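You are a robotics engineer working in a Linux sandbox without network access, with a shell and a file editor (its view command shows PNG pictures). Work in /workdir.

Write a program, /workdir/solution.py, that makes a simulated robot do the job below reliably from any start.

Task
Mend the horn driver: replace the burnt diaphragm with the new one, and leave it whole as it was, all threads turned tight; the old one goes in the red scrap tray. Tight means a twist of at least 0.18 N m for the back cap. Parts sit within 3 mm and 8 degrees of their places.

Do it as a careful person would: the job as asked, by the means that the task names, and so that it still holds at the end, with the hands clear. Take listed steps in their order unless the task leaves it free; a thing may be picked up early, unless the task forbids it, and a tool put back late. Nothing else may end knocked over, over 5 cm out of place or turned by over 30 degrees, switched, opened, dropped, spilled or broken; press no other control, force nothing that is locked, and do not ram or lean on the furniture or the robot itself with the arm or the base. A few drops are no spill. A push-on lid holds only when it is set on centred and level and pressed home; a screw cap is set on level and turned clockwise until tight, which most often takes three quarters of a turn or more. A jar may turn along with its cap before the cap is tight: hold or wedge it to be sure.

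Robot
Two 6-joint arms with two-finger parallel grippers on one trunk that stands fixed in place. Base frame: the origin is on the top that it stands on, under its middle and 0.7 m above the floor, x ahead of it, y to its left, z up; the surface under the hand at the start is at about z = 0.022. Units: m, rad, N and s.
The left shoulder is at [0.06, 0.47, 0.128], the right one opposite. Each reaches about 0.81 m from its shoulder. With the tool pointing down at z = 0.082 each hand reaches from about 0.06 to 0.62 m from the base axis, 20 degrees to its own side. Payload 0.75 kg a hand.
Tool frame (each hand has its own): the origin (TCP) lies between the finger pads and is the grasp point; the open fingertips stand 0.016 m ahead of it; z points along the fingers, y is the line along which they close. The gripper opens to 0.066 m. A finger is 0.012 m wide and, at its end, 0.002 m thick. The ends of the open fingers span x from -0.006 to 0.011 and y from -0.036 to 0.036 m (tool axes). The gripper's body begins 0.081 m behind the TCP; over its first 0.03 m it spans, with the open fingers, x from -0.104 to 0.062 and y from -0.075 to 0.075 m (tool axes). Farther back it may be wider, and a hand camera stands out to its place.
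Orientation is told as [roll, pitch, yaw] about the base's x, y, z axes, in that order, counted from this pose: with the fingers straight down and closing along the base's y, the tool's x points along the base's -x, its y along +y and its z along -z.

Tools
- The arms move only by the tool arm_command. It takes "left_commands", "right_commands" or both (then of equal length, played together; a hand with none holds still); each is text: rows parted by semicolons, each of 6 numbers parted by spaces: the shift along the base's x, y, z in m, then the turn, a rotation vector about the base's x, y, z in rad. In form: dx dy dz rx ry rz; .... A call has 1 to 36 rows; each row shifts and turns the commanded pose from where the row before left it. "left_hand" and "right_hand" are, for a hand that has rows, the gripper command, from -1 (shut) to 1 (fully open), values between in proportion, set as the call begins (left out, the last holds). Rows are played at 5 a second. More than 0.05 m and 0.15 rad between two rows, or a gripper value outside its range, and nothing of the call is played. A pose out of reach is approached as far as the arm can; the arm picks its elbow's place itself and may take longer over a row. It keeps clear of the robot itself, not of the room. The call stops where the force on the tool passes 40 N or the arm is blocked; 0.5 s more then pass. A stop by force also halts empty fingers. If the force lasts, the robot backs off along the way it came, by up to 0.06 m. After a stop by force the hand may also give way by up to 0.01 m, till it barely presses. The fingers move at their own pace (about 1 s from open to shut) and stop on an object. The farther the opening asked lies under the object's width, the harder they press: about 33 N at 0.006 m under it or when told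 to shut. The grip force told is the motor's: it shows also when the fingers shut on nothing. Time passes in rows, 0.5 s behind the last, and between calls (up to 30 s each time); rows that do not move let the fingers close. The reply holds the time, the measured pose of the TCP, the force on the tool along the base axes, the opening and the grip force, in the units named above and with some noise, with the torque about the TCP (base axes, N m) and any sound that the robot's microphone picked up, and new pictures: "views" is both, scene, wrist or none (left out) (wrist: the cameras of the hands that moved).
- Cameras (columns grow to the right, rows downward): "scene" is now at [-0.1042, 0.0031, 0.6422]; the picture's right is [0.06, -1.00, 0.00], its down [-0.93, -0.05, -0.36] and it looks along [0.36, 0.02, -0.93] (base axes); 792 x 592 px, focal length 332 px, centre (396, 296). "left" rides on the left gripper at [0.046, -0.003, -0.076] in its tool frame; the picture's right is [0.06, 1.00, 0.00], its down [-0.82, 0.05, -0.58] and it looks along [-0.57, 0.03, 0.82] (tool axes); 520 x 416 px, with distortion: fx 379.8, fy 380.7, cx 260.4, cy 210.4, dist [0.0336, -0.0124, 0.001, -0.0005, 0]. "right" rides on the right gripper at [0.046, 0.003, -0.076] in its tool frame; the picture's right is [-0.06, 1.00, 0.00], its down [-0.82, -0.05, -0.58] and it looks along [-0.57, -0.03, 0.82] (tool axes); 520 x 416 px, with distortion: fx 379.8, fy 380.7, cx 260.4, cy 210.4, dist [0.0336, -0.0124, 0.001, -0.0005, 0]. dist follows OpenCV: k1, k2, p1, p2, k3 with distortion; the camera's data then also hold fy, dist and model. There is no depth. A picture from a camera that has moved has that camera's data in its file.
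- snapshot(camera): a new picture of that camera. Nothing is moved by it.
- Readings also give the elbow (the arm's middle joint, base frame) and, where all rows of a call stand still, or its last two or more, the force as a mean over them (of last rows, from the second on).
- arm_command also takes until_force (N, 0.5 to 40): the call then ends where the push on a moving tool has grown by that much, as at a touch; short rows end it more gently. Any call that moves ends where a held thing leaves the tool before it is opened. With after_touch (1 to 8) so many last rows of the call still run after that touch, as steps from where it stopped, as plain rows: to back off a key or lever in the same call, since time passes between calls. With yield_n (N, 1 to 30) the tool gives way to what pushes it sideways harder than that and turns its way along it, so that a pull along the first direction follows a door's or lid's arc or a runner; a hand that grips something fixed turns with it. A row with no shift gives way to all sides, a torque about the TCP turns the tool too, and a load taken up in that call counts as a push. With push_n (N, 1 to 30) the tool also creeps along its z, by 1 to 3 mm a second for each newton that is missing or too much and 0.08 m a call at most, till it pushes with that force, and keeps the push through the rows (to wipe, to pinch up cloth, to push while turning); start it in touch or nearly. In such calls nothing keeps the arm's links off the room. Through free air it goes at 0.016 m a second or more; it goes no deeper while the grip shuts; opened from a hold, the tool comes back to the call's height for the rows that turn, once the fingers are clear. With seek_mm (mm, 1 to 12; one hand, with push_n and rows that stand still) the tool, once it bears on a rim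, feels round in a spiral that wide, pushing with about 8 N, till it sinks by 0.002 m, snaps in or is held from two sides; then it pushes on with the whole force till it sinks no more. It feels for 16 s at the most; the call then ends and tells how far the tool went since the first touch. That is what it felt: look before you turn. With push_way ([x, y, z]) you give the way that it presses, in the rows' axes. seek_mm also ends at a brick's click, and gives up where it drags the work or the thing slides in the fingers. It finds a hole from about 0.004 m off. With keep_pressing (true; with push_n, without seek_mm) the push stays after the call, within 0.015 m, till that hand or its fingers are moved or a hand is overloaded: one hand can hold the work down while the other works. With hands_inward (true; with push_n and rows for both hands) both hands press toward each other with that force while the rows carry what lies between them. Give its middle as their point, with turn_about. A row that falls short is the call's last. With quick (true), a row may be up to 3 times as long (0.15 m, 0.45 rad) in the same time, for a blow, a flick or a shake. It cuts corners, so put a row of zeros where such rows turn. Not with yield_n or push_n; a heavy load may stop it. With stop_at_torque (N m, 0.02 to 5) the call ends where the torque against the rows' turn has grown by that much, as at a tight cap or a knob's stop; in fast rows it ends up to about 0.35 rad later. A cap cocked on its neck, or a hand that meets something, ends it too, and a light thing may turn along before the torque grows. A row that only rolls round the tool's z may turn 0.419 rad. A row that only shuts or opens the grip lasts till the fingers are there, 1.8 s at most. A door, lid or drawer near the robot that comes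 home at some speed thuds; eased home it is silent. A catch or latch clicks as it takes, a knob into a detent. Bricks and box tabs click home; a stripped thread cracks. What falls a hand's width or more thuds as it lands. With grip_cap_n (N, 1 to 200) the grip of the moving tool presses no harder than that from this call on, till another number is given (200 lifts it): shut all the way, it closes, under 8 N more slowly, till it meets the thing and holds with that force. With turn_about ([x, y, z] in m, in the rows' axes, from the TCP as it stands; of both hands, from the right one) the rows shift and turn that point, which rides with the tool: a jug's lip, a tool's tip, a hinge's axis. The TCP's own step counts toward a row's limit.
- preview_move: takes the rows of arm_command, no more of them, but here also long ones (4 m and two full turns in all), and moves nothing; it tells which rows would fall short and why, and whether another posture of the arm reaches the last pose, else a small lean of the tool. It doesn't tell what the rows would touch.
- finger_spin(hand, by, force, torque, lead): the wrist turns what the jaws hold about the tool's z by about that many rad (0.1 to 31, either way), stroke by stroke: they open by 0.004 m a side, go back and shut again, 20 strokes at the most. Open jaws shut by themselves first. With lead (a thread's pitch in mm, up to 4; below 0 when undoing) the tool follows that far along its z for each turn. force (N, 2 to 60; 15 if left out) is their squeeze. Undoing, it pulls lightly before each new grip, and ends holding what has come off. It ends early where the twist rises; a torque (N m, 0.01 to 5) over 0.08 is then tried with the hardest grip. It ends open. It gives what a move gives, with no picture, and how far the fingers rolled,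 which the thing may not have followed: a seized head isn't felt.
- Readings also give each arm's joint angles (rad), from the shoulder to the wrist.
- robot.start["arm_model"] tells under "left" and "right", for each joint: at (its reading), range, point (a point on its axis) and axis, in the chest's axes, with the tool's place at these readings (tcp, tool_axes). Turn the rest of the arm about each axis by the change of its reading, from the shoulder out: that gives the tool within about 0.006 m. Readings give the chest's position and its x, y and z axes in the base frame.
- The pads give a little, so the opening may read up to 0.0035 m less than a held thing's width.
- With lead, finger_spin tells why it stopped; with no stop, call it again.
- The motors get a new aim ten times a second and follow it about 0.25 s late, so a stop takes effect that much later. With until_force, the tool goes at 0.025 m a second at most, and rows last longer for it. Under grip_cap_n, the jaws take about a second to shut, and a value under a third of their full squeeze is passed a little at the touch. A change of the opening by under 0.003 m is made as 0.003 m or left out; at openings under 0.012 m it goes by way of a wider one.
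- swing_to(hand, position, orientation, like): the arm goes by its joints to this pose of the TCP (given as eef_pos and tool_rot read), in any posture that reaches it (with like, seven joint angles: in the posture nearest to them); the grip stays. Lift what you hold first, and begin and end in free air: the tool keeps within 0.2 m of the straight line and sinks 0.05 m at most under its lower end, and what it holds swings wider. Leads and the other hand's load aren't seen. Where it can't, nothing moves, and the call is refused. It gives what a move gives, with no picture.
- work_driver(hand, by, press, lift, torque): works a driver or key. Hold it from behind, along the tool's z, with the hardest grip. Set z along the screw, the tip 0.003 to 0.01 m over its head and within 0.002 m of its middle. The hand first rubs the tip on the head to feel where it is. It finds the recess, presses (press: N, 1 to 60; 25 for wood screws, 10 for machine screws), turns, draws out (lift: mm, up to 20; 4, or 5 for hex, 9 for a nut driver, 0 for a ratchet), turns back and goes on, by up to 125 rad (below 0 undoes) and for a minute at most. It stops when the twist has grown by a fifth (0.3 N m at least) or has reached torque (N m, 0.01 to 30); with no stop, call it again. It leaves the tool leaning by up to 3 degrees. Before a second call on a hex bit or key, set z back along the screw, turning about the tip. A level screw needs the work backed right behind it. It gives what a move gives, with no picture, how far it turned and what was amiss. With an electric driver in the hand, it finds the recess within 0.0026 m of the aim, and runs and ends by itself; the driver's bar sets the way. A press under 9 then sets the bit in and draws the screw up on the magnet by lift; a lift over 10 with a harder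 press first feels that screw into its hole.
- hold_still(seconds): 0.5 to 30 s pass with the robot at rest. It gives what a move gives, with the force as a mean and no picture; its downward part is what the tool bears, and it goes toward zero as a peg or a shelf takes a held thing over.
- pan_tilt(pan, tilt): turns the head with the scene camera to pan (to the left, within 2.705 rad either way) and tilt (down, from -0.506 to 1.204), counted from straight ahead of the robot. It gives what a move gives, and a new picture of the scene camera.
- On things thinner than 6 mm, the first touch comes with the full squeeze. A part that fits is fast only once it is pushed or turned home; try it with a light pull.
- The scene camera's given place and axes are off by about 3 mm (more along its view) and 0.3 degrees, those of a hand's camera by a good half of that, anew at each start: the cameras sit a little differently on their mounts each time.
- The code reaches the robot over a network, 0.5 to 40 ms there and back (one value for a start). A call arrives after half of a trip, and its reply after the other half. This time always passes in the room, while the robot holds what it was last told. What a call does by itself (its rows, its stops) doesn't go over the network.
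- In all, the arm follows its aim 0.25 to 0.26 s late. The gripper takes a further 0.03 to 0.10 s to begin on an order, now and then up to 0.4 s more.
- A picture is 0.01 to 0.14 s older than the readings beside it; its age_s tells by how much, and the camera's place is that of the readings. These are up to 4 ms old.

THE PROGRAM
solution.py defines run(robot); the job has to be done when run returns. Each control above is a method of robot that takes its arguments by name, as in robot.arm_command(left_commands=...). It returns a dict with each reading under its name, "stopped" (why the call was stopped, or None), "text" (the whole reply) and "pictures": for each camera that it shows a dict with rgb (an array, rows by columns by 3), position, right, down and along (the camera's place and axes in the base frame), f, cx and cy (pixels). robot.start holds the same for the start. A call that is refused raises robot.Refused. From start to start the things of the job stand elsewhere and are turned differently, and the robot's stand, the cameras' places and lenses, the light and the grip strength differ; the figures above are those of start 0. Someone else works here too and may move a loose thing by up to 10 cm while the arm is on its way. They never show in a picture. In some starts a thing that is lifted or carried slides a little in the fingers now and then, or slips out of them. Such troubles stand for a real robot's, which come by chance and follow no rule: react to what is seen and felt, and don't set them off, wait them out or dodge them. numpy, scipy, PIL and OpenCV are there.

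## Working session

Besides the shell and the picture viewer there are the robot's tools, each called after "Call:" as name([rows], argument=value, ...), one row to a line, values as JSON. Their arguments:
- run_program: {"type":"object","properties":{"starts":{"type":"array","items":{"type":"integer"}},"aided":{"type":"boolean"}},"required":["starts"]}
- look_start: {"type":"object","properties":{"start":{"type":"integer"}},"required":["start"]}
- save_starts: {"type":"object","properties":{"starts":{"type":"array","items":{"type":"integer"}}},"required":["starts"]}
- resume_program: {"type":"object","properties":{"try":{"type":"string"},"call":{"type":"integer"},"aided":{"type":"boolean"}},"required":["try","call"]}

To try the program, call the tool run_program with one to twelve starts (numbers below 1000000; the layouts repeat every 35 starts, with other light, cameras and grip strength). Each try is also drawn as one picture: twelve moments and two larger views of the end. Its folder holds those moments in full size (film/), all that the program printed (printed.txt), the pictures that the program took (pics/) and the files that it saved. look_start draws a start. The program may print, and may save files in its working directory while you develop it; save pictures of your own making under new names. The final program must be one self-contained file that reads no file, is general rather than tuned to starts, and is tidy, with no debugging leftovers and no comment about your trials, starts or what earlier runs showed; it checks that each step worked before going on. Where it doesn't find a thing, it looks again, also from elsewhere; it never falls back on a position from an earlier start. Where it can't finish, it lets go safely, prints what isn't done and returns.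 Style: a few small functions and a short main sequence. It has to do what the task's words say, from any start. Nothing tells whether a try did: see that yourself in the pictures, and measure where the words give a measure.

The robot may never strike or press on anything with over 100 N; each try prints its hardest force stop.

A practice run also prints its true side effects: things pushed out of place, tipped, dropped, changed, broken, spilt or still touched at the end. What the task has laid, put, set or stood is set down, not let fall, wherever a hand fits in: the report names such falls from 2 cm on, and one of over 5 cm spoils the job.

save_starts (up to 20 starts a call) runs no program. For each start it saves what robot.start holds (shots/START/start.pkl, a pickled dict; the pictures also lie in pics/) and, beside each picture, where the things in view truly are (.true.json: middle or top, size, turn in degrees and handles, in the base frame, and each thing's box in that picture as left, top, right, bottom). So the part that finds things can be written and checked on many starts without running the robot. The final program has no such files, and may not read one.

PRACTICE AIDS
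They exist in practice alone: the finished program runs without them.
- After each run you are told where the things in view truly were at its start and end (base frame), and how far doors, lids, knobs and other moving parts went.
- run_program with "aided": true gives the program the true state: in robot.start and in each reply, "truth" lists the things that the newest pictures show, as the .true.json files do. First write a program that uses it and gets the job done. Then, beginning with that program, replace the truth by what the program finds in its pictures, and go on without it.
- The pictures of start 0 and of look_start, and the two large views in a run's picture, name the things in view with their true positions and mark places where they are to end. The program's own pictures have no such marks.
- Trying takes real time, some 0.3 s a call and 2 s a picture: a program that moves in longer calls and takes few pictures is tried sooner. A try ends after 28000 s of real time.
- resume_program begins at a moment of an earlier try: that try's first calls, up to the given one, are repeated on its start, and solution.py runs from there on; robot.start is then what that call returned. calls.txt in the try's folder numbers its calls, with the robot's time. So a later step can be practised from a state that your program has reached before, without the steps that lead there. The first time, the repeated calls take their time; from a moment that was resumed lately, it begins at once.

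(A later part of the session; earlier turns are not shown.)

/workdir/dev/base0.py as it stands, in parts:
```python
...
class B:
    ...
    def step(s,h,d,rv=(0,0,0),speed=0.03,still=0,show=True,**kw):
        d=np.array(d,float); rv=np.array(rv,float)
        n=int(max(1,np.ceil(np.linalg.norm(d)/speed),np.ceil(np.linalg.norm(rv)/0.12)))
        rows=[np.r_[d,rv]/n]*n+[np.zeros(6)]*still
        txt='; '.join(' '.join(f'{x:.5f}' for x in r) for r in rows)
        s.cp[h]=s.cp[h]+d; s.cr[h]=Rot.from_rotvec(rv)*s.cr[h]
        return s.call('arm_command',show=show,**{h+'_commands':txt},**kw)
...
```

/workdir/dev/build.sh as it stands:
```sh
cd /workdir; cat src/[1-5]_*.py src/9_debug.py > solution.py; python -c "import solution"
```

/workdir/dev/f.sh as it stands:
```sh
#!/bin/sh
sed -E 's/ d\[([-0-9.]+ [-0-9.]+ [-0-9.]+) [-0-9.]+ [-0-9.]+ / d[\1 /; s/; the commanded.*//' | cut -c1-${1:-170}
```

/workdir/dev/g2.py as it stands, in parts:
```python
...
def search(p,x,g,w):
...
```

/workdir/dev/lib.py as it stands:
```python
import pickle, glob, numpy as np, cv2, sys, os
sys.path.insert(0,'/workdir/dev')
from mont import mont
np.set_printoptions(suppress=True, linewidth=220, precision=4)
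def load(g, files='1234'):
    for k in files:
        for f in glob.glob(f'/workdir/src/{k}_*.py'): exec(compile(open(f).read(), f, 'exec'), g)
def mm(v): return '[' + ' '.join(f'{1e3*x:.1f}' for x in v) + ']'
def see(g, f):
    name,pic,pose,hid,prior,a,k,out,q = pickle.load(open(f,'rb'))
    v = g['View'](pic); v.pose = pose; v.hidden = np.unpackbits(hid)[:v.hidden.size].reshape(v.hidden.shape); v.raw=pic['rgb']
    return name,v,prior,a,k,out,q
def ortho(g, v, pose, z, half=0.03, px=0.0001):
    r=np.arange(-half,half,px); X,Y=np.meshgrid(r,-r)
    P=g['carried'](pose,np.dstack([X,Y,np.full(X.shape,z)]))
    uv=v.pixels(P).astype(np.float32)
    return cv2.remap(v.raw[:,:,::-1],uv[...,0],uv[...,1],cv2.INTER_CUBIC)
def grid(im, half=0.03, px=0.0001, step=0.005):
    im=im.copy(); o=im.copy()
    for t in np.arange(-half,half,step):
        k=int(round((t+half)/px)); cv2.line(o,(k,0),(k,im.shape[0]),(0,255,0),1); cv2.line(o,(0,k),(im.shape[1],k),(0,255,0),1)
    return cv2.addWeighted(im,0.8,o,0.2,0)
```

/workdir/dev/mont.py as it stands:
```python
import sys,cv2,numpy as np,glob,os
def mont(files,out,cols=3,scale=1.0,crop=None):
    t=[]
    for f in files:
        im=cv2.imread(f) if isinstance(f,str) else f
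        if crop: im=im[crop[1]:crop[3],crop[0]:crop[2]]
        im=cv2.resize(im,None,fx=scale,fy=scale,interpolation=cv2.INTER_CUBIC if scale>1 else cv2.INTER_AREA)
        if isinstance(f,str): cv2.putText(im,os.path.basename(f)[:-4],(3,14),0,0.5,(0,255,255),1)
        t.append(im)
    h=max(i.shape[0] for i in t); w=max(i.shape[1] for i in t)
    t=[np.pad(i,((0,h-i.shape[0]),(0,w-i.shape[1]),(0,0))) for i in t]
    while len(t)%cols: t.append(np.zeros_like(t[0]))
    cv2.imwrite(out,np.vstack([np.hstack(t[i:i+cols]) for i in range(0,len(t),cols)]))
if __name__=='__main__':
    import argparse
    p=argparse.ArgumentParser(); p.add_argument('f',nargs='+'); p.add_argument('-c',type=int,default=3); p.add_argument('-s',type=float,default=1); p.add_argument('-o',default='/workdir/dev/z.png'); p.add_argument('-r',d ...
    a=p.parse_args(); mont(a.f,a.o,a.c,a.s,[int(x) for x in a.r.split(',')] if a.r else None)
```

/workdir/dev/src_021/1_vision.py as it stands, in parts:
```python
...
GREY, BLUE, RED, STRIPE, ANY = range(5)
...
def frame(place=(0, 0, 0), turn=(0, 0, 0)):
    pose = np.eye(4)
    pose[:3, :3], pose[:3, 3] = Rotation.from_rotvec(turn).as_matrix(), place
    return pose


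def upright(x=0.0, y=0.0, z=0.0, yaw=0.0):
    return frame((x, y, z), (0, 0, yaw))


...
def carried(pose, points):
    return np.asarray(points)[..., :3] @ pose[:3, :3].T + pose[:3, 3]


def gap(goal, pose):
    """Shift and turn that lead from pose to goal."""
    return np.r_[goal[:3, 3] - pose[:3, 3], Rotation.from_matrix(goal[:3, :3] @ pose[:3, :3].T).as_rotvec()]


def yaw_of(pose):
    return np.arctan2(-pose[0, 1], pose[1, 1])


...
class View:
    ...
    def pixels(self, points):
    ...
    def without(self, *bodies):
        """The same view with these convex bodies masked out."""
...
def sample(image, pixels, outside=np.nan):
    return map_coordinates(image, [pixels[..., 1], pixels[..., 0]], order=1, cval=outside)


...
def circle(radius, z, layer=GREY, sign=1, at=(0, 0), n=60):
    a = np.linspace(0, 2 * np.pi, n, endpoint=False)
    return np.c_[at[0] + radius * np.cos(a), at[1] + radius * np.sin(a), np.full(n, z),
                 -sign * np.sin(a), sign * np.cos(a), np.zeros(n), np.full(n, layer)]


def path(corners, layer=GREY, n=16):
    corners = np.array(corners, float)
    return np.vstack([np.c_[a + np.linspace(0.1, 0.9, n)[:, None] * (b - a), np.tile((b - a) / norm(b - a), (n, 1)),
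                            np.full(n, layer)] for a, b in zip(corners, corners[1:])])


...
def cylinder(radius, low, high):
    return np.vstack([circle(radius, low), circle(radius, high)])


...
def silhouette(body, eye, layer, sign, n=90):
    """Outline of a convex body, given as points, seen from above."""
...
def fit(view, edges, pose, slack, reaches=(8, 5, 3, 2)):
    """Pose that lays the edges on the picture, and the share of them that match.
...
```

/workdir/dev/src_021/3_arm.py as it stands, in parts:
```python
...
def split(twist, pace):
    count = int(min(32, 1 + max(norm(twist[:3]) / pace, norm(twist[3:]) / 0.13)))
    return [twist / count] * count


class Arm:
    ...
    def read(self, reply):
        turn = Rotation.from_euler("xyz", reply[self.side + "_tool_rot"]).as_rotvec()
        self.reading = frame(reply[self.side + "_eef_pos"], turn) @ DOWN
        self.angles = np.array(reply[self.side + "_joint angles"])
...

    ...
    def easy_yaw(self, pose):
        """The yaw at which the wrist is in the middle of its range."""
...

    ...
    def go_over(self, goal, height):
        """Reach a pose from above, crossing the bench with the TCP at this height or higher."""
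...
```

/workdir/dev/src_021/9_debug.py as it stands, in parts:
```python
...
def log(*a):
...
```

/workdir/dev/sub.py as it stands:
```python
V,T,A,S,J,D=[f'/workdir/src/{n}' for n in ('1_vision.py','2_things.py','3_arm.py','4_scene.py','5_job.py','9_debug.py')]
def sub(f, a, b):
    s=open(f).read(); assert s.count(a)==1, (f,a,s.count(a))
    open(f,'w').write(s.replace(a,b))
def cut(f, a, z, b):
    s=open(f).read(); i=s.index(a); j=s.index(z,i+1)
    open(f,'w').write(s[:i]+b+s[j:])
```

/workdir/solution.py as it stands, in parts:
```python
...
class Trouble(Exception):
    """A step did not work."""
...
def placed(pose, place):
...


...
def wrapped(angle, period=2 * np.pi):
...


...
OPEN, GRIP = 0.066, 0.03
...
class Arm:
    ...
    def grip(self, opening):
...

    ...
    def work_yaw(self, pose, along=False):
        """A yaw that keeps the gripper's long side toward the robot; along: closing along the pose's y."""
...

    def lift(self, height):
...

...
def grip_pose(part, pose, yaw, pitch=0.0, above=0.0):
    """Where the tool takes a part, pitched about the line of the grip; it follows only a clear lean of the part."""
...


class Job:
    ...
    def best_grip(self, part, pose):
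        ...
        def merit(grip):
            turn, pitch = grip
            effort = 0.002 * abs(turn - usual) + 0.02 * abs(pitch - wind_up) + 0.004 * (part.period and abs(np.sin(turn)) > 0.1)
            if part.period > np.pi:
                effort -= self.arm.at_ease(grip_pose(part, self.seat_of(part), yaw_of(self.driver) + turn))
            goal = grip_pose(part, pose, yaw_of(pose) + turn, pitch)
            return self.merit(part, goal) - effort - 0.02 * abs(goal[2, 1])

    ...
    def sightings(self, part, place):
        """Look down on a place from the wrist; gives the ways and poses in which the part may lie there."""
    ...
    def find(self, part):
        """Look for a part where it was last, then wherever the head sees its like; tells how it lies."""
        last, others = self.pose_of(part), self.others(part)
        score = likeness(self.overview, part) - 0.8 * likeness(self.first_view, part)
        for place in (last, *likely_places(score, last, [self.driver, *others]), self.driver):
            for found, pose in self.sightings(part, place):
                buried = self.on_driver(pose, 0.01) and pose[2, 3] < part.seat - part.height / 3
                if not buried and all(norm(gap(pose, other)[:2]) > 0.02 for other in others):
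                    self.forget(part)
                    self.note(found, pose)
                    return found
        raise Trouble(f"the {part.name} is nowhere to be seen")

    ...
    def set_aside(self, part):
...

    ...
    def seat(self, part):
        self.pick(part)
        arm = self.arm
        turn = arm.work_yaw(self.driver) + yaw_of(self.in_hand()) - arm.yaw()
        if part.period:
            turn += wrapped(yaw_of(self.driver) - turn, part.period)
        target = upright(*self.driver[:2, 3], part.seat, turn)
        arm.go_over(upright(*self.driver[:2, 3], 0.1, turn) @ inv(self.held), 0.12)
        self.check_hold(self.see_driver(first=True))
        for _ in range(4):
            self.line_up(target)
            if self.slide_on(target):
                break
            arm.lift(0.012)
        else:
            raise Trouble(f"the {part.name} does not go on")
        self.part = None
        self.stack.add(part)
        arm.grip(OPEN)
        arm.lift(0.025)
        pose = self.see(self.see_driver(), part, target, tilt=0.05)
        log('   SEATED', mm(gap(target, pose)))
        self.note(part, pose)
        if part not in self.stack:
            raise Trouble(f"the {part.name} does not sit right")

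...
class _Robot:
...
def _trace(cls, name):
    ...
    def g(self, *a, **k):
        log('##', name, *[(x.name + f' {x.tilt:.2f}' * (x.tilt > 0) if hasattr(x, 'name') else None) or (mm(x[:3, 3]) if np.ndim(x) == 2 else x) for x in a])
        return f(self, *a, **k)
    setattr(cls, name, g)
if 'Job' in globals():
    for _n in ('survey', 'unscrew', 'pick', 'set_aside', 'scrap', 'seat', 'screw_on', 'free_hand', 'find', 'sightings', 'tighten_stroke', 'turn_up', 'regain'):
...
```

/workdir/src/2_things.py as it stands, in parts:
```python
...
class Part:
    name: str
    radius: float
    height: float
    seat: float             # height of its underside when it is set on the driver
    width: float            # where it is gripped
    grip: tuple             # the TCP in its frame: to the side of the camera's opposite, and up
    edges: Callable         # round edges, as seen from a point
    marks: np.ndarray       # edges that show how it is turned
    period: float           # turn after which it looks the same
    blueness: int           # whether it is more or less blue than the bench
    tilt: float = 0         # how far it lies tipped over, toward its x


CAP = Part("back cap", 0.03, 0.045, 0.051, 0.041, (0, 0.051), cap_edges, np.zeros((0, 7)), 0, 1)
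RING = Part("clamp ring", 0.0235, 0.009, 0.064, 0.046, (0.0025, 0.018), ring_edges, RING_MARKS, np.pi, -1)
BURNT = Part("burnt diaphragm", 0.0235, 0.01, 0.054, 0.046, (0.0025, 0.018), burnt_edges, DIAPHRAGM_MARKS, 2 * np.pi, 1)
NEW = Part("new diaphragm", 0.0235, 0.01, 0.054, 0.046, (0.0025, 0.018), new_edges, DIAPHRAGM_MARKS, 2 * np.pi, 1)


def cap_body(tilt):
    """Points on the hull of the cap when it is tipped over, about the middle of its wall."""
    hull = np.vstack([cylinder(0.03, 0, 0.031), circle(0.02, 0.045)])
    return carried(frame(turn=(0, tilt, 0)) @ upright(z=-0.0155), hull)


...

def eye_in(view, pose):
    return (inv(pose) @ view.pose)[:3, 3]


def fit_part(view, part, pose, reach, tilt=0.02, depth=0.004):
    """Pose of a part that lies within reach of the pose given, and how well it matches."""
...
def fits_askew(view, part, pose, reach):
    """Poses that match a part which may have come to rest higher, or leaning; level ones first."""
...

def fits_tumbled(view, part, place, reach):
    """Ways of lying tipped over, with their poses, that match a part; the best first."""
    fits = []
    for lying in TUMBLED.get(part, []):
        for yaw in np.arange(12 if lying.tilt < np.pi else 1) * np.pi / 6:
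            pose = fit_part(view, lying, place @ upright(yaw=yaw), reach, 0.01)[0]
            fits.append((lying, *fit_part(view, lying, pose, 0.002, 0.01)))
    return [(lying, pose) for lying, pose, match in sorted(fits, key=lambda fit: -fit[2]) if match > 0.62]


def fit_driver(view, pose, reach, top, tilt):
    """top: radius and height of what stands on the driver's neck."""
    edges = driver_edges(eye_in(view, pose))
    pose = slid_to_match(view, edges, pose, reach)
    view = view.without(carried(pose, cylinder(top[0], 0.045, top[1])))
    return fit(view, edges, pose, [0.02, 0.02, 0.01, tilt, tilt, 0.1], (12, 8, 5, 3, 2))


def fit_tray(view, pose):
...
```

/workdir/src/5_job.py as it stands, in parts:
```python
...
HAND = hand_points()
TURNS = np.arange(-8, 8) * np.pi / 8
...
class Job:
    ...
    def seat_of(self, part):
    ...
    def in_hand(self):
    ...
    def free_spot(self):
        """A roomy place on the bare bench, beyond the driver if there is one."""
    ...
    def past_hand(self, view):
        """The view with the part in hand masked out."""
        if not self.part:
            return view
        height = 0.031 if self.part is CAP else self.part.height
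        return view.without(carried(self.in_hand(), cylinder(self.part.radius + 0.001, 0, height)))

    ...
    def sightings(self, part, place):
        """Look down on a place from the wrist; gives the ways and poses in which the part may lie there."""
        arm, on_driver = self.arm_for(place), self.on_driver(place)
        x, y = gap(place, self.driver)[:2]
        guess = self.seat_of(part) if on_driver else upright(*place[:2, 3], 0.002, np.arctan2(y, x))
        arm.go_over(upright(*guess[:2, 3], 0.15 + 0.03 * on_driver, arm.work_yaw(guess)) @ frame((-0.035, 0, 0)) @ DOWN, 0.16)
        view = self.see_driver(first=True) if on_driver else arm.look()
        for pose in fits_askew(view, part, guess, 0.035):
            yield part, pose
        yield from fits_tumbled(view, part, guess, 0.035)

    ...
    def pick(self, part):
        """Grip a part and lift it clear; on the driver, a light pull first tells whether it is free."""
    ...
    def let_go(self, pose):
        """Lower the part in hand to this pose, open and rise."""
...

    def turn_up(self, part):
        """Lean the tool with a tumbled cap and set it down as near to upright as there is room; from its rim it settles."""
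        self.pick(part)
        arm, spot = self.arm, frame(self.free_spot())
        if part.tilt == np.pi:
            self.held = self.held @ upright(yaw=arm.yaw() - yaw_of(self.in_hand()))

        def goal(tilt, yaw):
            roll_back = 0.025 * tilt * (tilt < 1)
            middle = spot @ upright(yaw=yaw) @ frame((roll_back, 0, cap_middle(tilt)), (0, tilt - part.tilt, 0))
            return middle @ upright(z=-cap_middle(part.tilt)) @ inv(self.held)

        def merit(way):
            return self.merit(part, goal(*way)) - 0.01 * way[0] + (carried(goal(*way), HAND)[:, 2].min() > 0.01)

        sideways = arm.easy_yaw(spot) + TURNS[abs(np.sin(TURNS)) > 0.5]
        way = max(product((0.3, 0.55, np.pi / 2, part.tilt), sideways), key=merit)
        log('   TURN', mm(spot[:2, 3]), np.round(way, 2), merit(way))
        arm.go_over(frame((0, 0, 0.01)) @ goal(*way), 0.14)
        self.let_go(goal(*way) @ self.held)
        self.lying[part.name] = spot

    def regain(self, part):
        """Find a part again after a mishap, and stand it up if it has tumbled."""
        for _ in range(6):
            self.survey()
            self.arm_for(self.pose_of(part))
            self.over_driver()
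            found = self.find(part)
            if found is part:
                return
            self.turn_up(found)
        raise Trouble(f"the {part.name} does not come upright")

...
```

View /workdir/dev/z.png

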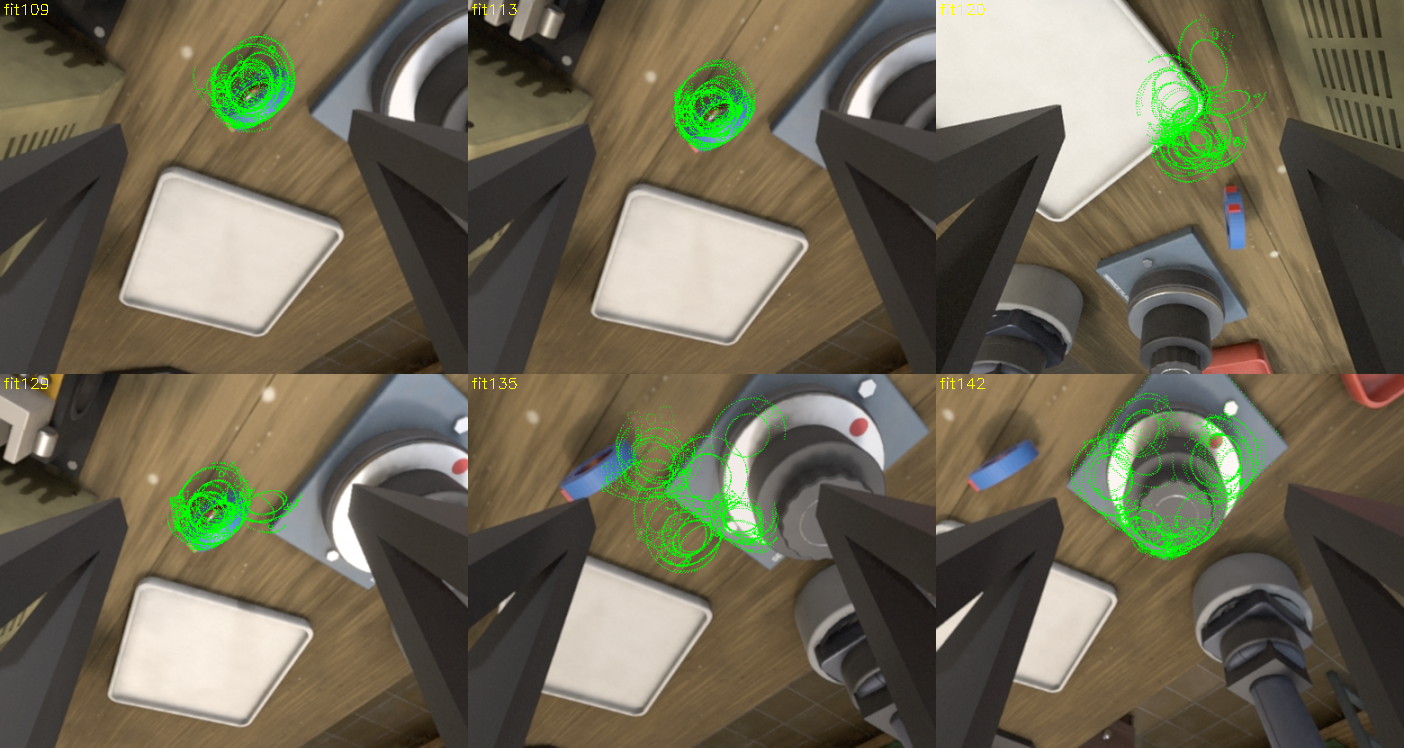

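```bash
cd /workdir; cat > /tmp/a.py <<'E'
import sys; sys.path.insert(0,'/workdir/dev')
from lib import *
load(globals(),'12345')
ims=[]
for n,(x,y) in (('109',(270,100)),('129',(235,150)),('135',(145,110)),('120',(330,240))):
    name,v,prior,a,k,out,q=see(globals(),f'runs/024_start30/see{n}_new.pkl')
    ims.append(np.ascontiguousarray(v.raw[y-60:y+60,x-60:x+60,::-1]))
mont(ims,'dev/z.png',4,3)
E
python /tmp/a.py
```

```text
(no output)
```

View /workdir/dev/z.png

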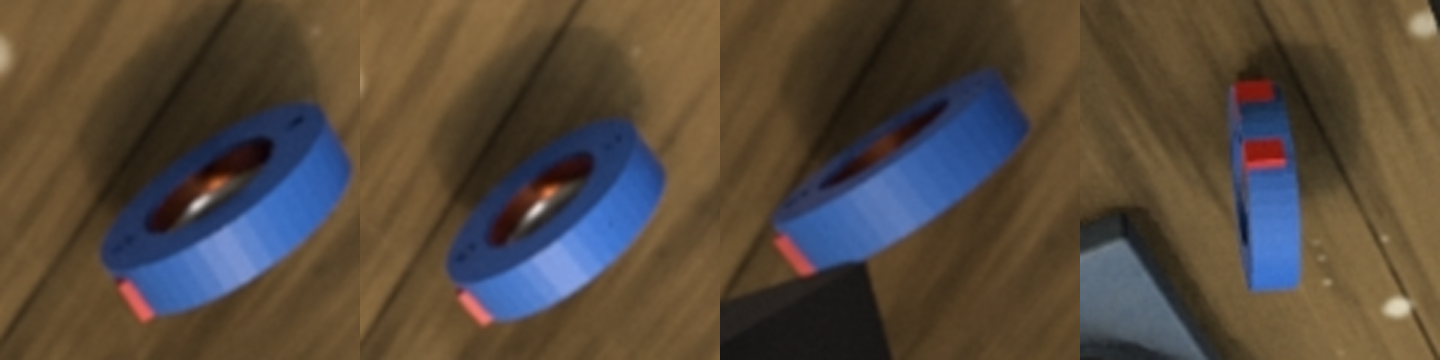

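```bash
cd /workdir; cat > /tmp/e.py <<'E'
import sys; sys.path.insert(0,'/workdir/dev')
from sub import *
sub(T,'''    height: float
    seat: float ''','''    height: float
    wall: float             # height of its widest part
    seat: float ''')
sub(T,'"back cap", 0.03, 0.045, 0.051,','"back cap", 0.03, 0.045, 0.031, 0.051,')
sub(T,'"clamp ring", 0.0235, 0.009, 0.064,','"clamp ring", 0.0235, 0.009, 0.009, 0.064,')
sub(T,'"burnt diaphragm", 0.0235, 0.01, 0.054,','"burnt diaphragm", 0.0235, 0.01, 0.01, 0.054,')
sub(T,'"new diaphragm", 0.0235, 0.01, 0.054,','"new diaphragm", 0.0235, 0.01, 0.01, 0.054,')
sub(T,'''    tilt: float = 0         # how far it lies tipped over, toward its x
''','''    tilt: float = 0         # how far it lies tipped over, toward its x
    middle: float = 0       # height of the middle of its wall when it does
''')
cut(T,'def cap_body','def eye_in','''def tumbled(part, tilt):
    """A part lying tipped over, as a part of its own that is gripped across its wall."""
    hull = np.vstack([cylinder(part.radius, 0, part.wall), circle(0.02, part.height)])
    body = carried(frame(turn=(0, tilt, 0)) @ upright(z=-part.wall / 2), hull)
    middle = -body[:, 2].min()
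    body[:, 2] += middle
    mouth = [circle(0.0277, 0.045, GREY, -1)] * (tilt == np.pi)
    return replace(part, height=body[:, 2].max(), width=2 * part.radius, grip=(0, middle + 0.008), period=0, tilt=tilt,
                   middle=middle, edges=lambda eye: np.vstack([silhouette(body, eye, BLUE, part.blueness), *mouth]))


TILTS = {"back cap": (np.pi, 2.17, np.pi / 2)}
FLIPPED = replace(NEW, period=0, tilt=np.pi, middle=NEW.wall / 2)


''')
cut(T,'def fits_tumbled','def fit_driver','''def fits_tumbled(view, part, place, reach):
    """Ways of lying tipped over, with their poses, that match a part; the best first."""
    fits = []
    for tilt in (np.pi, 2.17, np.pi / 2) if part is CAP else (np.pi / 2,):
        lying = tumbled(part, tilt)
        for yaw in np.arange(-2, 10 if part is CAP else 4) * np.pi / 6 if tilt < np.pi else (0,):
            pose = fit_part(view, lying, place @ upright(yaw=yaw), reach, 0.01)[0]
            fits.append((lying, *fit_part(view, lying, pose, 0.002, 0.01)))
    return [(lying, pose) for lying, pose, match in sorted(fits, key=lambda fit: -fit[2]) if match > 0.62]


def face_up(view, pose):
    """Whether a diaphragm shows its red marks."""
    marks = carried(pose, [(x, -0.019, 0.01) for x in (-0.0085, 0.0085)])
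    return sample(view.layers[RED], view.pixels(marks), 0).min() > 0.2


''')
sub(T,'''TILTS = {"back cap": (np.pi, 2.17, np.pi / 2)}
''','')
sub(J,'''        height = 0.031 if self.part is CAP else self.part.height
        return view.without(carried(self.in_hand(), cylinder(self.part.radius + 0.001, 0, height)))''','''        return view.without(carried(self.in_hand(), cylinder(self.part.radius + 0.001, 0, self.part.wall)))''')
sub(J,'''        x, y = gap(place, self.driver)[:2]
        guess = self.seat_of(part) if on_driver else upright(*place[:2, 3], 0.002, np.arctan2(y, x))
''','''        guess = self.seat_of(part) if on_driver else upright(*place[:2, 3], 0.002, yaw_of(place))
''')
sub(J,'''            yield part, pose
''','''            yield FLIPPED if part is NEW and not face_up(view, pose) else part, pose
''')
cut(J,'''        """Lean the tool with a tumbled cap''','''    def regain''','''        """Lean the tool with a tumbled part and set it down as near to upright as there is room; from its rim it settles."""
        self.pick(part)
        arm, spot = self.arm, frame(self.free_spot())
        if part.tilt == np.pi:
            self.held = self.held @ upright(yaw=arm.yaw() - yaw_of(self.in_hand()))

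        def goal(tilt, yaw):
            roll_back = 0.025 * tilt * (tilt < 1)
            middle = spot @ upright(yaw=yaw) @ frame((roll_back, 0, tumbled(upright_part, tilt).middle), (0, tilt - part.tilt, 0))
            return middle @ upright(z=-part.middle) @ inv(self.held)

        def merit(way):
            return self.merit(part, goal(*way)) - 0.01 * way[0] + (carried(goal(*way), HAND[HAND[:, 2] < -0.02])[:, 2].min() > 0.01)

        sideways = arm.easy_yaw(spot) + TURNS[abs(np.sin(TURNS)) > 0.5]
        way = max(product((0.3, 0.55, np.pi / 2, part.tilt), sideways), key=merit)
        log('   TURN', mm(spot[:2, 3]), np.round(way, 2), merit(way))
        arm.go_over(frame((0, 0, 0.01)) @ goal(*way), 0.14)
        self.let_go(goal(*way) @ self.held)
        self.lying[part.name] = spot @ upright(yaw=way[1])

''')
sub(J,'def turn_up(self, part):','def turn_up(self, part, upright_part):')
sub(J,'self.turn_up(found)','self.turn_up(found, part)')
E
python /tmp/e.py; sh dev/build.sh; cat > /tmp/a.py <<'E'
import sys,time,re; sys.path.insert(0,'/workdir/dev')
from lib import *
load(globals(),'12345')
P={'bur':BURNT,'cla':RING,'new':NEW,'bac':CAP}
for d in sorted(glob.glob('runs/02[14]_start*')):
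    L=open(d+'/log.txt').read().split('\n'); seen=set()
    for i,l in enumerate(L):
        if l.startswith('## sightings'):
            key=l.split()[2][:3]; pl=[float(x)/1e3 for x in re.search(r'\[(.*)\]',l).group(1).split()]
            if key=='bac' or (key,round(pl[0],2),round(pl[1],2)) in seen: continue
            seen.add((key,round(pl[0],2),round(pl[1],2)))
            j=next(j for j in range(i,len(L)) if ' see '+P[key].name in L[j]); n=int(L[j].split()[0])
            m=re.search(r'q \S+ \[(.*?)\].*moved \[(.*?)\]',L[j]); g=(np.array(m.group(1).split(),float)-np.array(m.group(2).split(),float))/1e3
            name,v,prior,a,k,out,q=see(globals(),f'{d}/see{n:03d}_{key}.pkl')
            r=next(fits_askew(v,P[key],upright(*g,0),0.035),None)
            lying=tumbled(P[key],np.pi/2); F=[]
            for yaw in np.arange(-2,4)*np.pi/6:
                pose=fit_part(v,lying,upright(*g,yaw),0.035,0.01)[0]; F.append(fit_part(v,lying,pose,0.002,0.01))
            b=max(F,key=lambda f:f[1])
            print(d[-11:],n,key,'flat' if r is not None else '-', (face_up(v,r) if key=='new' and r is not None else ''),'edge %.2f'%b[1],mm(b[0][:3,3]),round(yaw_of(b[0]),2))
E
python /tmp/a.py
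```

```text
021_start25 323 cla -  edge 0.37 [181.1 -60.5 70.4] 0.3
021_start25 329 cla flat  edge 0.47 [210.3 -50.2 0.9] 0.02
021_start25 354 cla -  edge 0.41 [219.6 -53.2 8.2] 1.52
021_start25 361 cla flat  edge 0.39 [219.6 -102.5 7.3] -0.49
021_start25 438 bur flat  edge 0.30 [148.2 -58.3 56.3] 1.09
021_start25 521 new flat True edge 0.33 [148.2 137.0 -11.8] 1.41
021_start25 616 cla flat  edge 0.43 [144.0 -40.3 62.1] 1.07
021_start26 250 cla flat  edge 0.29 [162.1 -54.9 60.8] -1.04
021_start26 313 bur flat  edge 0.37 [99.2 -252.0 6.2] -0.27
021_start26 390 new flat True edge 0.40 [120.9 137.0 -11.7] 1.05
021_start26 460 cla flat  edge 0.34 [205.1 -93.6 3.0] -0.3
021_start27 165 cla -  edge 0.24 [143.0 -42.3 57.1] 1.01
021_start27 171 cla flat  edge 0.51 [235.5 -92.1 2.8] 0.0
021_start27 247 bur flat  edge 0.42 [135.1 -154.6 0.1] -0.83
021_start27 332 new flat True edge 0.36 [107.1 126.9 1.6] 1.35
021_start27 411 cla -  edge 0.29 [138.6 -57.3 68.6] -0.43
021_start27 415 cla flat  edge 0.44 [254.6 -145.3 -4.9] 0.03
021_start29 158 cla flat  edge 0.34 [140.4 2.4 61.6] -0.51
021_start29 240 bur -  edge 0.28 [128.2 13.6 52.4] -0.63
021_start29 246 bur flat  edge 0.43 [111.2 -47.4 -16.6] -1.15
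021_start29 252 bur -  edge 0.53 [185.0 -43.2 -3.8] -0.02
021_start29 259 bur -  edge 0.38 [183.2 -39.4 -10.4] -0.03
021_start29 264 bur -  edge 0.42 [190.4 -48.6 2.7] 0.05
021_start29 271 bur -  edge 0.29 [149.5 15.4 56.5] -0.99
021_start29 291 bur flat  edge 0.41 [112.1 -48.5 -13.5] -1.19
021_start29 395 bur -  edge 0.33 [179.9 48.1 -21.7] 0.04
024_start30 50 new -  edge 0.29 [229.3 124.4 3.0] 1.77
024_start30 55 new flat True edge 0.36 [161.2 192.6 -13.2] 1.56
024_start30 109 new -  edge 0.90 [228.6 26.8 -0.8] -0.38
024_start30 113 new -  edge 0.91 [228.6 26.9 -0.8] -0.38
024_start30 120 new -  edge 0.33 [233.6 125.7 3.6] 1.73
024_start30 129 new -  edge 0.96 [228.3 27.6 -1.6] -0.38
024_start30 135 new -  edge 0.42 [172.1 -8.1 2.0] 0.88
024_start30 142 new -  edge 0.31 [127.7 -53.5 51.6] -0.03
```

```bash
cd /workdir; cat > dev/test_flip.py <<'E'

# ================================================================ practice only: tip the discs over to exercise the recovery
_done = set()
def _flip(job, part):
    if part in job.stack: job.set_aside(part)
    def bg(p, pose):
        return max(product(job.arm.work_yaw(pose, True) - yaw_of(pose) + TURNS, [0.6]), key=lambda g: job.merit(p, grip_pose(p, pose, yaw_of(pose) + g[0], g[1])))
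    job.best_grip = bg
    try: job.pick(part)
    finally: del job.best_grip
    arm = job.arm; spot = job.free_spot()
    job.held = job.held @ upright(yaw=arm.yaw() - yaw_of(job.in_hand()))
    ways = [(a, frame(spot + (-0.0, 0, 0.055)) @ upright(yaw=arm.easy_yaw(frame(spot)) + t) @ frame(turn=(0, -a, 0)) @ inv(job.held)) for t in TURNS if abs(np.sin(t)) > 0.5 for a in (1.6, 1.7, 1.8, 1.9)]
    a, goal = max(ways, key=lambda w: job.merit(part, w[1]) + 0.01 * w[0])
    log('!! STAGED FLIP', part.name, a, job.merit(part, goal)); _done.add(part.name)
    arm.go_over(goal, 0.16); arm.grip(OPEN); job.lying[part.name], job.part = frame(spot), None
    arm.lift(0.06)
    raise Trouble('staged: flip')
_att = Job.attempt
def _att2(self, step, part):
    def step2(part):
        if step.__name__ in ('scrap', 'seat') and part.name not in _done: _flip(self, part)
        step(part)
    return _att(self, step2, part)
Job.attempt = _att2
E
sh dev/build.sh; cat dev/test_flip.py >> solution.py
```

```text
(no output)
```

Call:
run_program(starts=[28,29,31], aided=true)

```text
start 28: the program ran to its end; ended at 522 s after 363 calls; force stops 0; side effects: none; picture: runs/025_start28/film.png
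truly, at the start (base frame, m): new diaphragm middle [0.118, 0.151, 0.01], turned -107.0 degrees; back cap middle [0.14, -0.05, 0.067], turned -90.0 degrees; scrap top [0.072, -0.197, 0.004], turned -90.0 degrees; subwoofer cabinet middle [0.407, -0.373, 0.109], turned -54.0 degrees; radio volume knob middle [0.341, 0.11, 0.106], turned to 0.0 degrees (shut 0.0, open 270.0); radio tuning knob middle [0.341, 0.133, 0.106], turned to 0.0 degrees (shut 0.0, open 270.0); amplifier board middle [0.356, -0.003, 0.066], turned -90.0 degrees; radio tone knob middle [0.341, 0.156, 0.106], turned to 0.0 degrees (shut 0.0, open 270.0); three-inch woofer middle [0.399, -0.056, 0.067], turned -78.0 degrees; blue amplifier lead middle [0.401, 0.009, 0.054]; red speaker wire middle [0.409, -0.246, 0.024]; black speaker wire middle [0.409, -0.242, 0.024]; terminal tag middle [0.364, -0.082, 0.051], turned -40.0 degrees; square speaker box middle [0.405, -0.047, 0.026], turned -90.0 degrees; short cream wire middle [0.409, -0.099, 0.051], turned -90.0 degrees; small transformer middle [0.468, -0.007, 0.063], turned -132.0 degrees
truly, at the end (base frame, m): new diaphragm middle [0.14, -0.05, 0.059], turned -90.0 degrees; back cap middle [0.14, -0.05, 0.067], turned 146.0 degrees; burnt diaphragm middle [0.073, -0.197, 0.009], turned -125.0 degrees; scrap top [0.072, -0.197, 0.004], turned -90.0 degrees; radio mode slider middle [0.34, 0.195, 0.104], slid to 0.0 (shut 0.0, open 0.012); radio tone knob middle [0.341, 0.156, 0.106], turned to 0.0 degrees (shut 0.0, open 270.0); radio tuning knob middle [0.341, 0.133, 0.106], turned to 0.0 degrees (shut 0.0, open 270.0); radio volume knob middle [0.341, 0.11, 0.106], turned to 0.0 degrees (shut 0.0, open 270.0); white parts tray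 middle [0.095, 0.197, 0.007], turned -107.0 degrees; red scrap tray middle [0.072, -0.197, 0.013], turned -90.0 degrees; black rubber strip middle [0.248, -0.349, 0.002], turned -89.0 degrees; portable radio middle [0.365, 0.196, 0.057], turned -90.0 degrees; pink repair ticket middle [0.29, -0.338, 0.001], its own corners [[0.301, -0.302, 0.0], [0.253, -0.337, 0.0], [0.279, -0.374, 0.0], [0.327, -0.339, 0.0]], 100% lying open; subwoofer cabinet middle [0.407, -0.373, 0.109], turned -54.0 degrees; horn driver magnet middle [0.14, -0.05, 0.036], turned -90.0 degrees; blue cable hank middle [0.433, 0.256, 0.062], turned -90.0 degrees
truly, parts that move: radio volume knob turns from 0 (shut) to 270 (open) degrees: 0 at the start, 0 to 0 on the way, 0 at the end; radio tuning knob turns from 0 (shut) to 270 (open) degrees: 0 at the start, 0 to 0 on the way, 0 at the end; radio tone knob turns from 0 (shut) to 270 (open) degrees: 0 at the start, 0 to 0 on the way, 0 at the end; right bench drawer slides from 0 (shut) to 280 (open) mm: 0 at the start, 0 to 0 on the way, 0 at the end; left bench drawer slides from 0 (shut) to 280 (open) mm: 0 at the start, 0 to 0 on the way, 0 at the end; radio mode slider slides from 0 (shut) to 12 (open) mm: 0 at the start, 0 to 0 on the way, 0 at the end
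Done: take the back cap off
Done: take the clamp ring off
Done: put the burnt diaphragm in the scrap tray
Done: fit the new diaphragm
Done: put the clamp ring back
Done: screw the back cap on tight

start 29: the program ran to its end; ended at 550 s after 391 calls; force stops 0; side effects: none; picture: runs/025_start29/film.png
truly, at the start (base frame, m): new diaphragm middle [0.186, 0.194, 0.01], turned -79.0 degrees; back cap middle [0.14, 0.0, 0.067], turned -90.0 degrees; scrap top [0.127, -0.153, 0.004], turned -107.0 degrees; radio volume knob middle [0.341, 0.16, 0.106], turned to 0.0 degrees (shut 0.0, open 270.0); radio tuning knob middle [0.341, 0.183, 0.106], turned to 0.0 degrees (shut 0.0, open 270.0); radio tone knob middle [0.341, 0.206, 0.106], turned to 0.0 degrees (shut 0.0, open 270.0); radio mode slider middle [0.34, 0.245, 0.104], slid to 0.0 (shut 0.0, open 0.012); terminal tag middle [0.364, -0.032, 0.051], turned -40.0 degrees; short cream wire middle [0.409, -0.049, 0.051], turned -90.0 degrees; black speaker wire middle [0.409, -0.192, 0.024]; red speaker wire middle [0.409, -0.196, 0.024]; amplifier board middle [0.356, 0.047, 0.066], turned -90.0 degrees; subwoofer cabinet middle [0.407, -0.323, 0.109], turned -54.0 degrees; three-inch woofer middle [0.399, -0.006, 0.067], turned -78.0 degrees; blue amplifier lead middle [0.401, 0.059, 0.054]; portable radio middle [0.365, 0.246, 0.057], turned -90.0 degrees
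truly, at the end (base frame, m): new diaphragm middle [0.14, 0.0, 0.059], turned -90.0 degrees; back cap middle [0.14, 0.0, 0.067], turned 5.0 degrees; burnt diaphragm middle [0.127, -0.153, 0.009], turned -135.0 degrees; scrap top [0.127, -0.153, 0.004], turned -107.0 degrees; radio tone knob middle [0.341, 0.206, 0.106], turned to 0.0 degrees (shut 0.0, open 270.0); radio tuning knob middle [0.341, 0.183, 0.106], turned to 0.0 degrees (shut 0.0, open 270.0); radio volume knob middle [0.341, 0.16, 0.106], turned to 0.0 degrees (shut 0.0, open 270.0); white parts tray middle [0.144, 0.224, 0.007], turned -79.0 degrees; black rubber strip middle [0.248, -0.299, 0.002], turned -89.0 degrees; red scrap tray middle [0.127, -0.153, 0.013], turned -107.0 degrees; pink repair ticket middle [0.29, -0.288, 0.001], its own corners [[0.301, -0.252, 0.0], [0.252, -0.287, 0.0], [0.279, -0.324, 0.0], [0.327, -0.289, 0.0]], 100% lying open; portable radio middle [0.365, 0.246, 0.057], turned -90.0 degrees; subwoofer cabinet middle [0.407, -0.323, 0.109], turned -54.0 degrees; blue cable hank middle [0.433, 0.306, 0.062], turned -90.0 degrees; amplifier board middle [0.356, 0.047, 0.066], turned -90.0 degrees; horn driver magnet middle [0.14, 0.0, 0.036], turned -90.0 degrees
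truly, parts that move: radio volume knob turns from 0 (shut) to 270 (open) degrees: 0 at the start, 0 to 0 on the way, 0 at the end; radio tuning knob turns from 0 (shut) to 270 (open) degrees: 0 at the start, 0 to 0 on the way, 0 at the end; radio tone knob turns from 0 (shut) to 270 (open) degrees: 0 at the start, 0 to 0 on the way, 0 at the end; radio mode slider slides from 0 (shut) to 12 (open) mm: 0 at the start, 0 to 0 on the way, 0 at the end; right bench drawer slides from 0 (shut) to 280 (open) mm: 0 at the start, 0 to 0 on the way, 0 at the end; left bench drawer slides from 0 (shut) to 280 (open) mm: 0 at the start, 0 to 0 on the way, 0 at the end
Done: take the back cap off
Done: take the clamp ring off
Done: put the burnt diaphragm in the scrap tray
Done: fit the new diaphragm
Done: put the clamp ring back
Done: screw the back cap on tight

start 31: the program ran to its end; ended at 592 s after 416 calls; force stops 0; side effects: none; picture: runs/025_start31/film.png
truly, at the start (base frame, m): new diaphragm middle [0.148, 0.125, 0.01], turned -114.0 degrees; back cap middle [0.14, -0.05, 0.067], turned -90.0 degrees; scrap top [0.129, -0.253, 0.004], turned -95.0 degrees; subwoofer cabinet middle [0.407, -0.373, 0.109], turned -54.0 degrees; new four-inch woofer middle [0.31, 0.45, 0.024], turned -90.0 degrees; insulating tape middle [0.43, 0.52, 0.01], turned -90.0 degrees; pink repair ticket middle [0.29, -0.338, 0.001], its own corners [[0.301, -0.302, 0.0], [0.252, -0.337, 0.0], [0.279, -0.374, 0.0], [0.327, -0.339, 0.0]], 100% lying open; black rubber strip middle [0.248, -0.349, 0.002], turned -89.0 degrees; red speaker wire middle [0.409, -0.246, 0.024]; black speaker wire middle [0.409, -0.242, 0.024]; sanding block middle [0.45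, 0.605, 0.015], turned 0.0 degrees; blue cable hank middle [0.433, 0.256, 0.062], turned -90.0 degrees; screw dish middle [0.29, 0.585, 0.01], turned -90.0 degrees; hand brush middle [0.615, 0.522, 0.039], turned -90.0 degrees; radio cord middle [0.585, 0.384, 0.013]; portable radio middle [0.365, 0.196, 0.057], turned -90.0 degrees
truly, at the end (base frame, m): new diaphragm middle [0.14, -0.05, 0.059], turned -90.0 degrees; clamp ring middle [0.14, -0.05, 0.068], turned 91.0 degrees; back cap middle [0.14, -0.05, 0.067], turned -14.0 degrees; burnt diaphragm middle [0.129, -0.25, 0.009], turned -142.0 degrees; scrap top [0.129, -0.253, 0.004], turned -95.0 degrees; radio tone knob middle [0.341, 0.156, 0.106], turned to 0.0 degrees (shut 0.0, open 270.0); red scrap tray middle [0.129, -0.253, 0.013], turned -95.0 degrees; radio tuning knob middle [0.341, 0.133, 0.106], turned to 0.0 degrees (shut 0.0, open 270.0); white parts tray middle [0.131, 0.174, 0.007], turned -114.0 degrees; radio volume knob middle [0.341, 0.11, 0.106], turned to 0.0 degrees (shut 0.0, open 270.0); black rubber strip middle [0.248, -0.349, 0.002], turned -89.0 degrees; portable radio middle [0.365, 0.196, 0.057], turned -90.0 degrees; pink repair ticket middle [0.29, -0.338, 0.001], its own corners [[0.301, -0.302, 0.0], [0.252, -0.337, 0.0], [0.279, -0.374, 0.0], [0.327, -0.339, 0.0]], 100% lying open; subwoofer cabinet middle [0.407, -0.373, 0.109], turned -54.0 degrees; horn driver magnet middle [0.14, -0.05, 0.036], turned -90.0 degrees; blue cable hank middle [0.433, 0.256, 0.062], turned -90.0 degrees
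truly, parts that move: radio tone knob turns from 0 (shut) to 270 (open) degrees: 0 at the start, 0 to 0 on the way, 0 at the end; radio tuning knob turns from 0 (shut) to 270 (open) degrees: 0 at the start, 0 to 0 on the way, 0 at the end; radio volume knob turns from 0 (shut) to 270 (open) degrees: 0 at the start, 0 to 0 on the way, 0 at the end; right bench drawer slides from 0 (shut) to 280 (open) mm: 0 at the start, 0 to 0 on the way, 0 at the end; left bench drawer slides from 0 (shut) to 280 (open) mm: 0 at the start, 0 to 0 on the way, 0 at the end
Done: take the back cap off
Done: take the clamp ring off
Done: put the burnt diaphragm in the scrap tray
Done: fit the new diaphragm
clamp ring: the clamp ring is not where it should be
Done: put the clamp ring back
Done: screw the back cap on tight
```

```bash
cd /workdir; d=runs/025_start28; grep -E 'GRIP| CAP |^## (seat|screw|set_as)' $d/log.txt | tr '\n' ';' | cut -c1-900; echo; grep ' T back' $d/log.txt | awk '{print $6,$7}' | uniq | tr '\n' ';' | cut -c1-1500; echo; tail -22 $d/log.txt | sh dev/f.sh 140 | head -16; grep -B6 -A3 'TROUBLE' runs/025_start31/log.txt | sh dev/f.sh 140
```

```text
## set_aside back cap;   CAP 0.04465667580071181;   CAP 0.046128207762154615;   CAP 0.04781743880088659;   CAP 0.04961358468632943;   CAP 0.05085734844653202;   GRIP 2.39 2.39 0.0 0.9939;## set_aside clamp ring;   GRIP 3.13 -3.14 0.0 0.9917;   GRIP 3.13 -3.14 0.0 0.9917;## seat new diaphragm;   GRIP -3.14 -3.14 0.0 1.0055;   GRIP 2.84 -3.14 0.0 1.0075;## seat clamp ring;   GRIP 2.47 -3.14 0.0 1.004;## screw_on back cap;## seat back cap;   GRIP 2.61 2.39 0.0 1.008;   CAP 0.050239898827676155;   CAP 0.0490181893605687;   CAP 0.04731895351376007;   CAP 0.0457056648650617;

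0.067] -90.0;0.069] -153.0;0.071] 145.0;0.072] 82.0;0.074] 19.0;0.073] 19.0;0.074] 19.0;0.074] 159.0;0.073] 159.0;0.074] 159.0;0.081] 159.0;0.109] 159.0;0.112] 172.0;0.114] 172.0;0.073] 172.0;0.053] 172.0;0.024] 172.0;0.023] 172.0;0.053] 172.0;0.121] 173.0;0.126] 160.0;0.125] 160.0;0.122] 160.0;0.098] 159.0;0.099] 159.0;0.101] 159.0;0.073] 159.0;0.074] 159.0;0.073] 159.0;0.072] -138.0;0.072] -139.0;0.072] -137.0;0.07] -74.0;0.069] -11.0;0.068] -51.0;0.068] -58.0;0.068] -65.0;0.068] -72.0;0.068] -79.0;0.068] -85.0;0.068] -93.0;0.068] -99.0;0.068] -106.0;0.068] -113.0;0.068] -120.0;0.068] -127.0;0.068] -134.0;0.068] -141.0;0.068] -147.0;0.068] -155.0;0.068] -161.0;0.068] -168.0;0.068] -175.0;0.068] 178.0;0.068] 171.0;0.068] 164.0;0.067] 157.0;0.067] 151.0;0.067] 149.0;0.067] 146.0;

      T back cap [0.14, -0.05, 0.068] 178.0 0
351 507s r d[0.0 0.0 0.0 -119.7] -> [146.7 -50.0 94.3] [-72.4 20.3] 0.96 F -2.3 -6.3 11.1 Mz 0.01 w 0.0406 27.5 
      T back cap [0.14, -0.05, 0.068] 171.0 0
352 508s r d[0.0 0.0 0.0 -119.7] -> [146.7 -49.9 94.3] [-71.9 21.7] 0.839 F -1.4 -4.7 11.9 Mz 0.05 w 0.0406 27.4 
      T back cap [0.14, -0.05, 0.068] 164.0 0
353 508s r d[0.0 0.0 0.0 -119.7] -> [146.7 -49.9 94.2] [-72.2 21.7] 0.721 F -0.9 -5.4 11.5 Mz 0.06 w 0.0406 28.2 
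      T back cap [0.14, -0.05, 0.067] 157.0 0
354 509s r d[0.0 0.0 0.0 -119.7] -> [146.6 -49.8 94.2] [-73.5 22.8] 0.614 F -2.1 -6.8 10.7 Mz 0.18 w 0.0406 28.3 
      T back cap [0.14, -0.05, 0.067] 151.0 0
355 510s r d[0.0 0.0 0.0 -49.9] -> [146.6 -49.8 94.2] [-74.8 21.7] 0.576 F 0.2 -5.8 11.0 Mz 0.26 w 0.0406 28.3 
      T back cap [0.14, -0.05, 0.067] 149.0 0
356 511s r d[0.0 0.0 0.0 -59.8] -> [146.6 -49.8 94.2] [-72.9 22.5] 0.524 F -0.8 -6.8 11.2 Mz 0.38 w 0.0406 28.1 
      T back cap [0.14, -0.05, 0.067] 146.0 0
357 512s r d[-0.8 1.9 10.5 2.3] -> [146.6 -49.8 94.1] [-72.9 22.6] 0.522 F 0.2 -3.4 0.1 Mz 0.38 w 0.0406 27.8 
358 514s r d[0.0 0.0 0.0 0.0] hand=1.00 -> [147.2 -49.7 94.3] [-72.3 21.9] 0.483 F -1.2 -3.2 -0.9 Mz 0.02 w 0.0656 0.0 
   359 see driver q 0.88 [136.4 -54.9 -0.4] tilt[-0.2 2.5] yaw -0.008 moved [-0.5 -0.8 -0.4]
212 310s r d[-0.8 -0.4 -16.4 -2.2] -> [236.1 -153.1 76.6] [-52.5 65.5] -3.03 F 0.7 2.4 -0.2 Mz 0.02 w 0.0655 0.1 
      T clamp ring [0.264, -0.202, 0.005] -75.0 0
213 311s r d[0.5 -0.1 -2.2 -0.5] -> [237.2 -153.5 75.2] [-52.5 59.7] -3.035 F 0.7 2.9 -0.6 Mz -0.01 w 0.0655 0.0 
214 313s r d[-0.6 0.3 0.0 1.9] -> [237.2 -153.4 75.3] [-52.5 59.7] -3.035 F 0.5 1.2 -1.1 Mz 0.0 w 0.0655 0.1 
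   miss [-0.6 0.3 -1.0 -8.7 -0.5 4.1] at [229.7 -144.7 81.3]
   215 see clamp ring q 0.20 [207.7 -127.5 7.1] tilt[41.3 -10.0] yaw 0.441 moved [-23.9 16.6 4.8]
!! TROUBLE the clamp ring is not where it should be
## free_hand
216 314s r d[0.0 0.0 0.0 0.0] hand=1.00 -> [237.3 -153.3 75.5] [-52.5 59.7] -3.035 F 0.2 -0.1 0.0 Mz 0.02 w 0.0655 0.1 
## regain clamp ring
```

```bash
cd /workdir; cat > /tmp/e.py <<'E'
import sys; sys.path.insert(0,'/workdir/dev')
from sub import *
sub(J,'''        turn = arm.work_yaw(self.driver) + yaw_of(self.in_hand()) - arm.yaw()
        if part.period:
            turn += wrapped(yaw_of(self.driver) - turn, part.period)
''','''        turn = yaw_of(self.driver) if part.period else arm.work_yaw(self.driver) + yaw_of(self.in_hand()) - arm.yaw()
''')
sub(J,'            if part.period > np.pi:\n','            if part.period:\n')
sub(J,'self.sightings(part, place):','self.sightings(part, placed(last, place[:3, 3])):')
sub(D,'''        return f(self, *a, **k)
    setattr(cls, name, g)''','''        return f(self, *a, **k)
    g.__name__ = name
    setattr(cls, name, g)''')
E
python /tmp/e.py; sh dev/build.sh; cat dev/test_flip.py >> solution.py
```

```text
(no output)
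```

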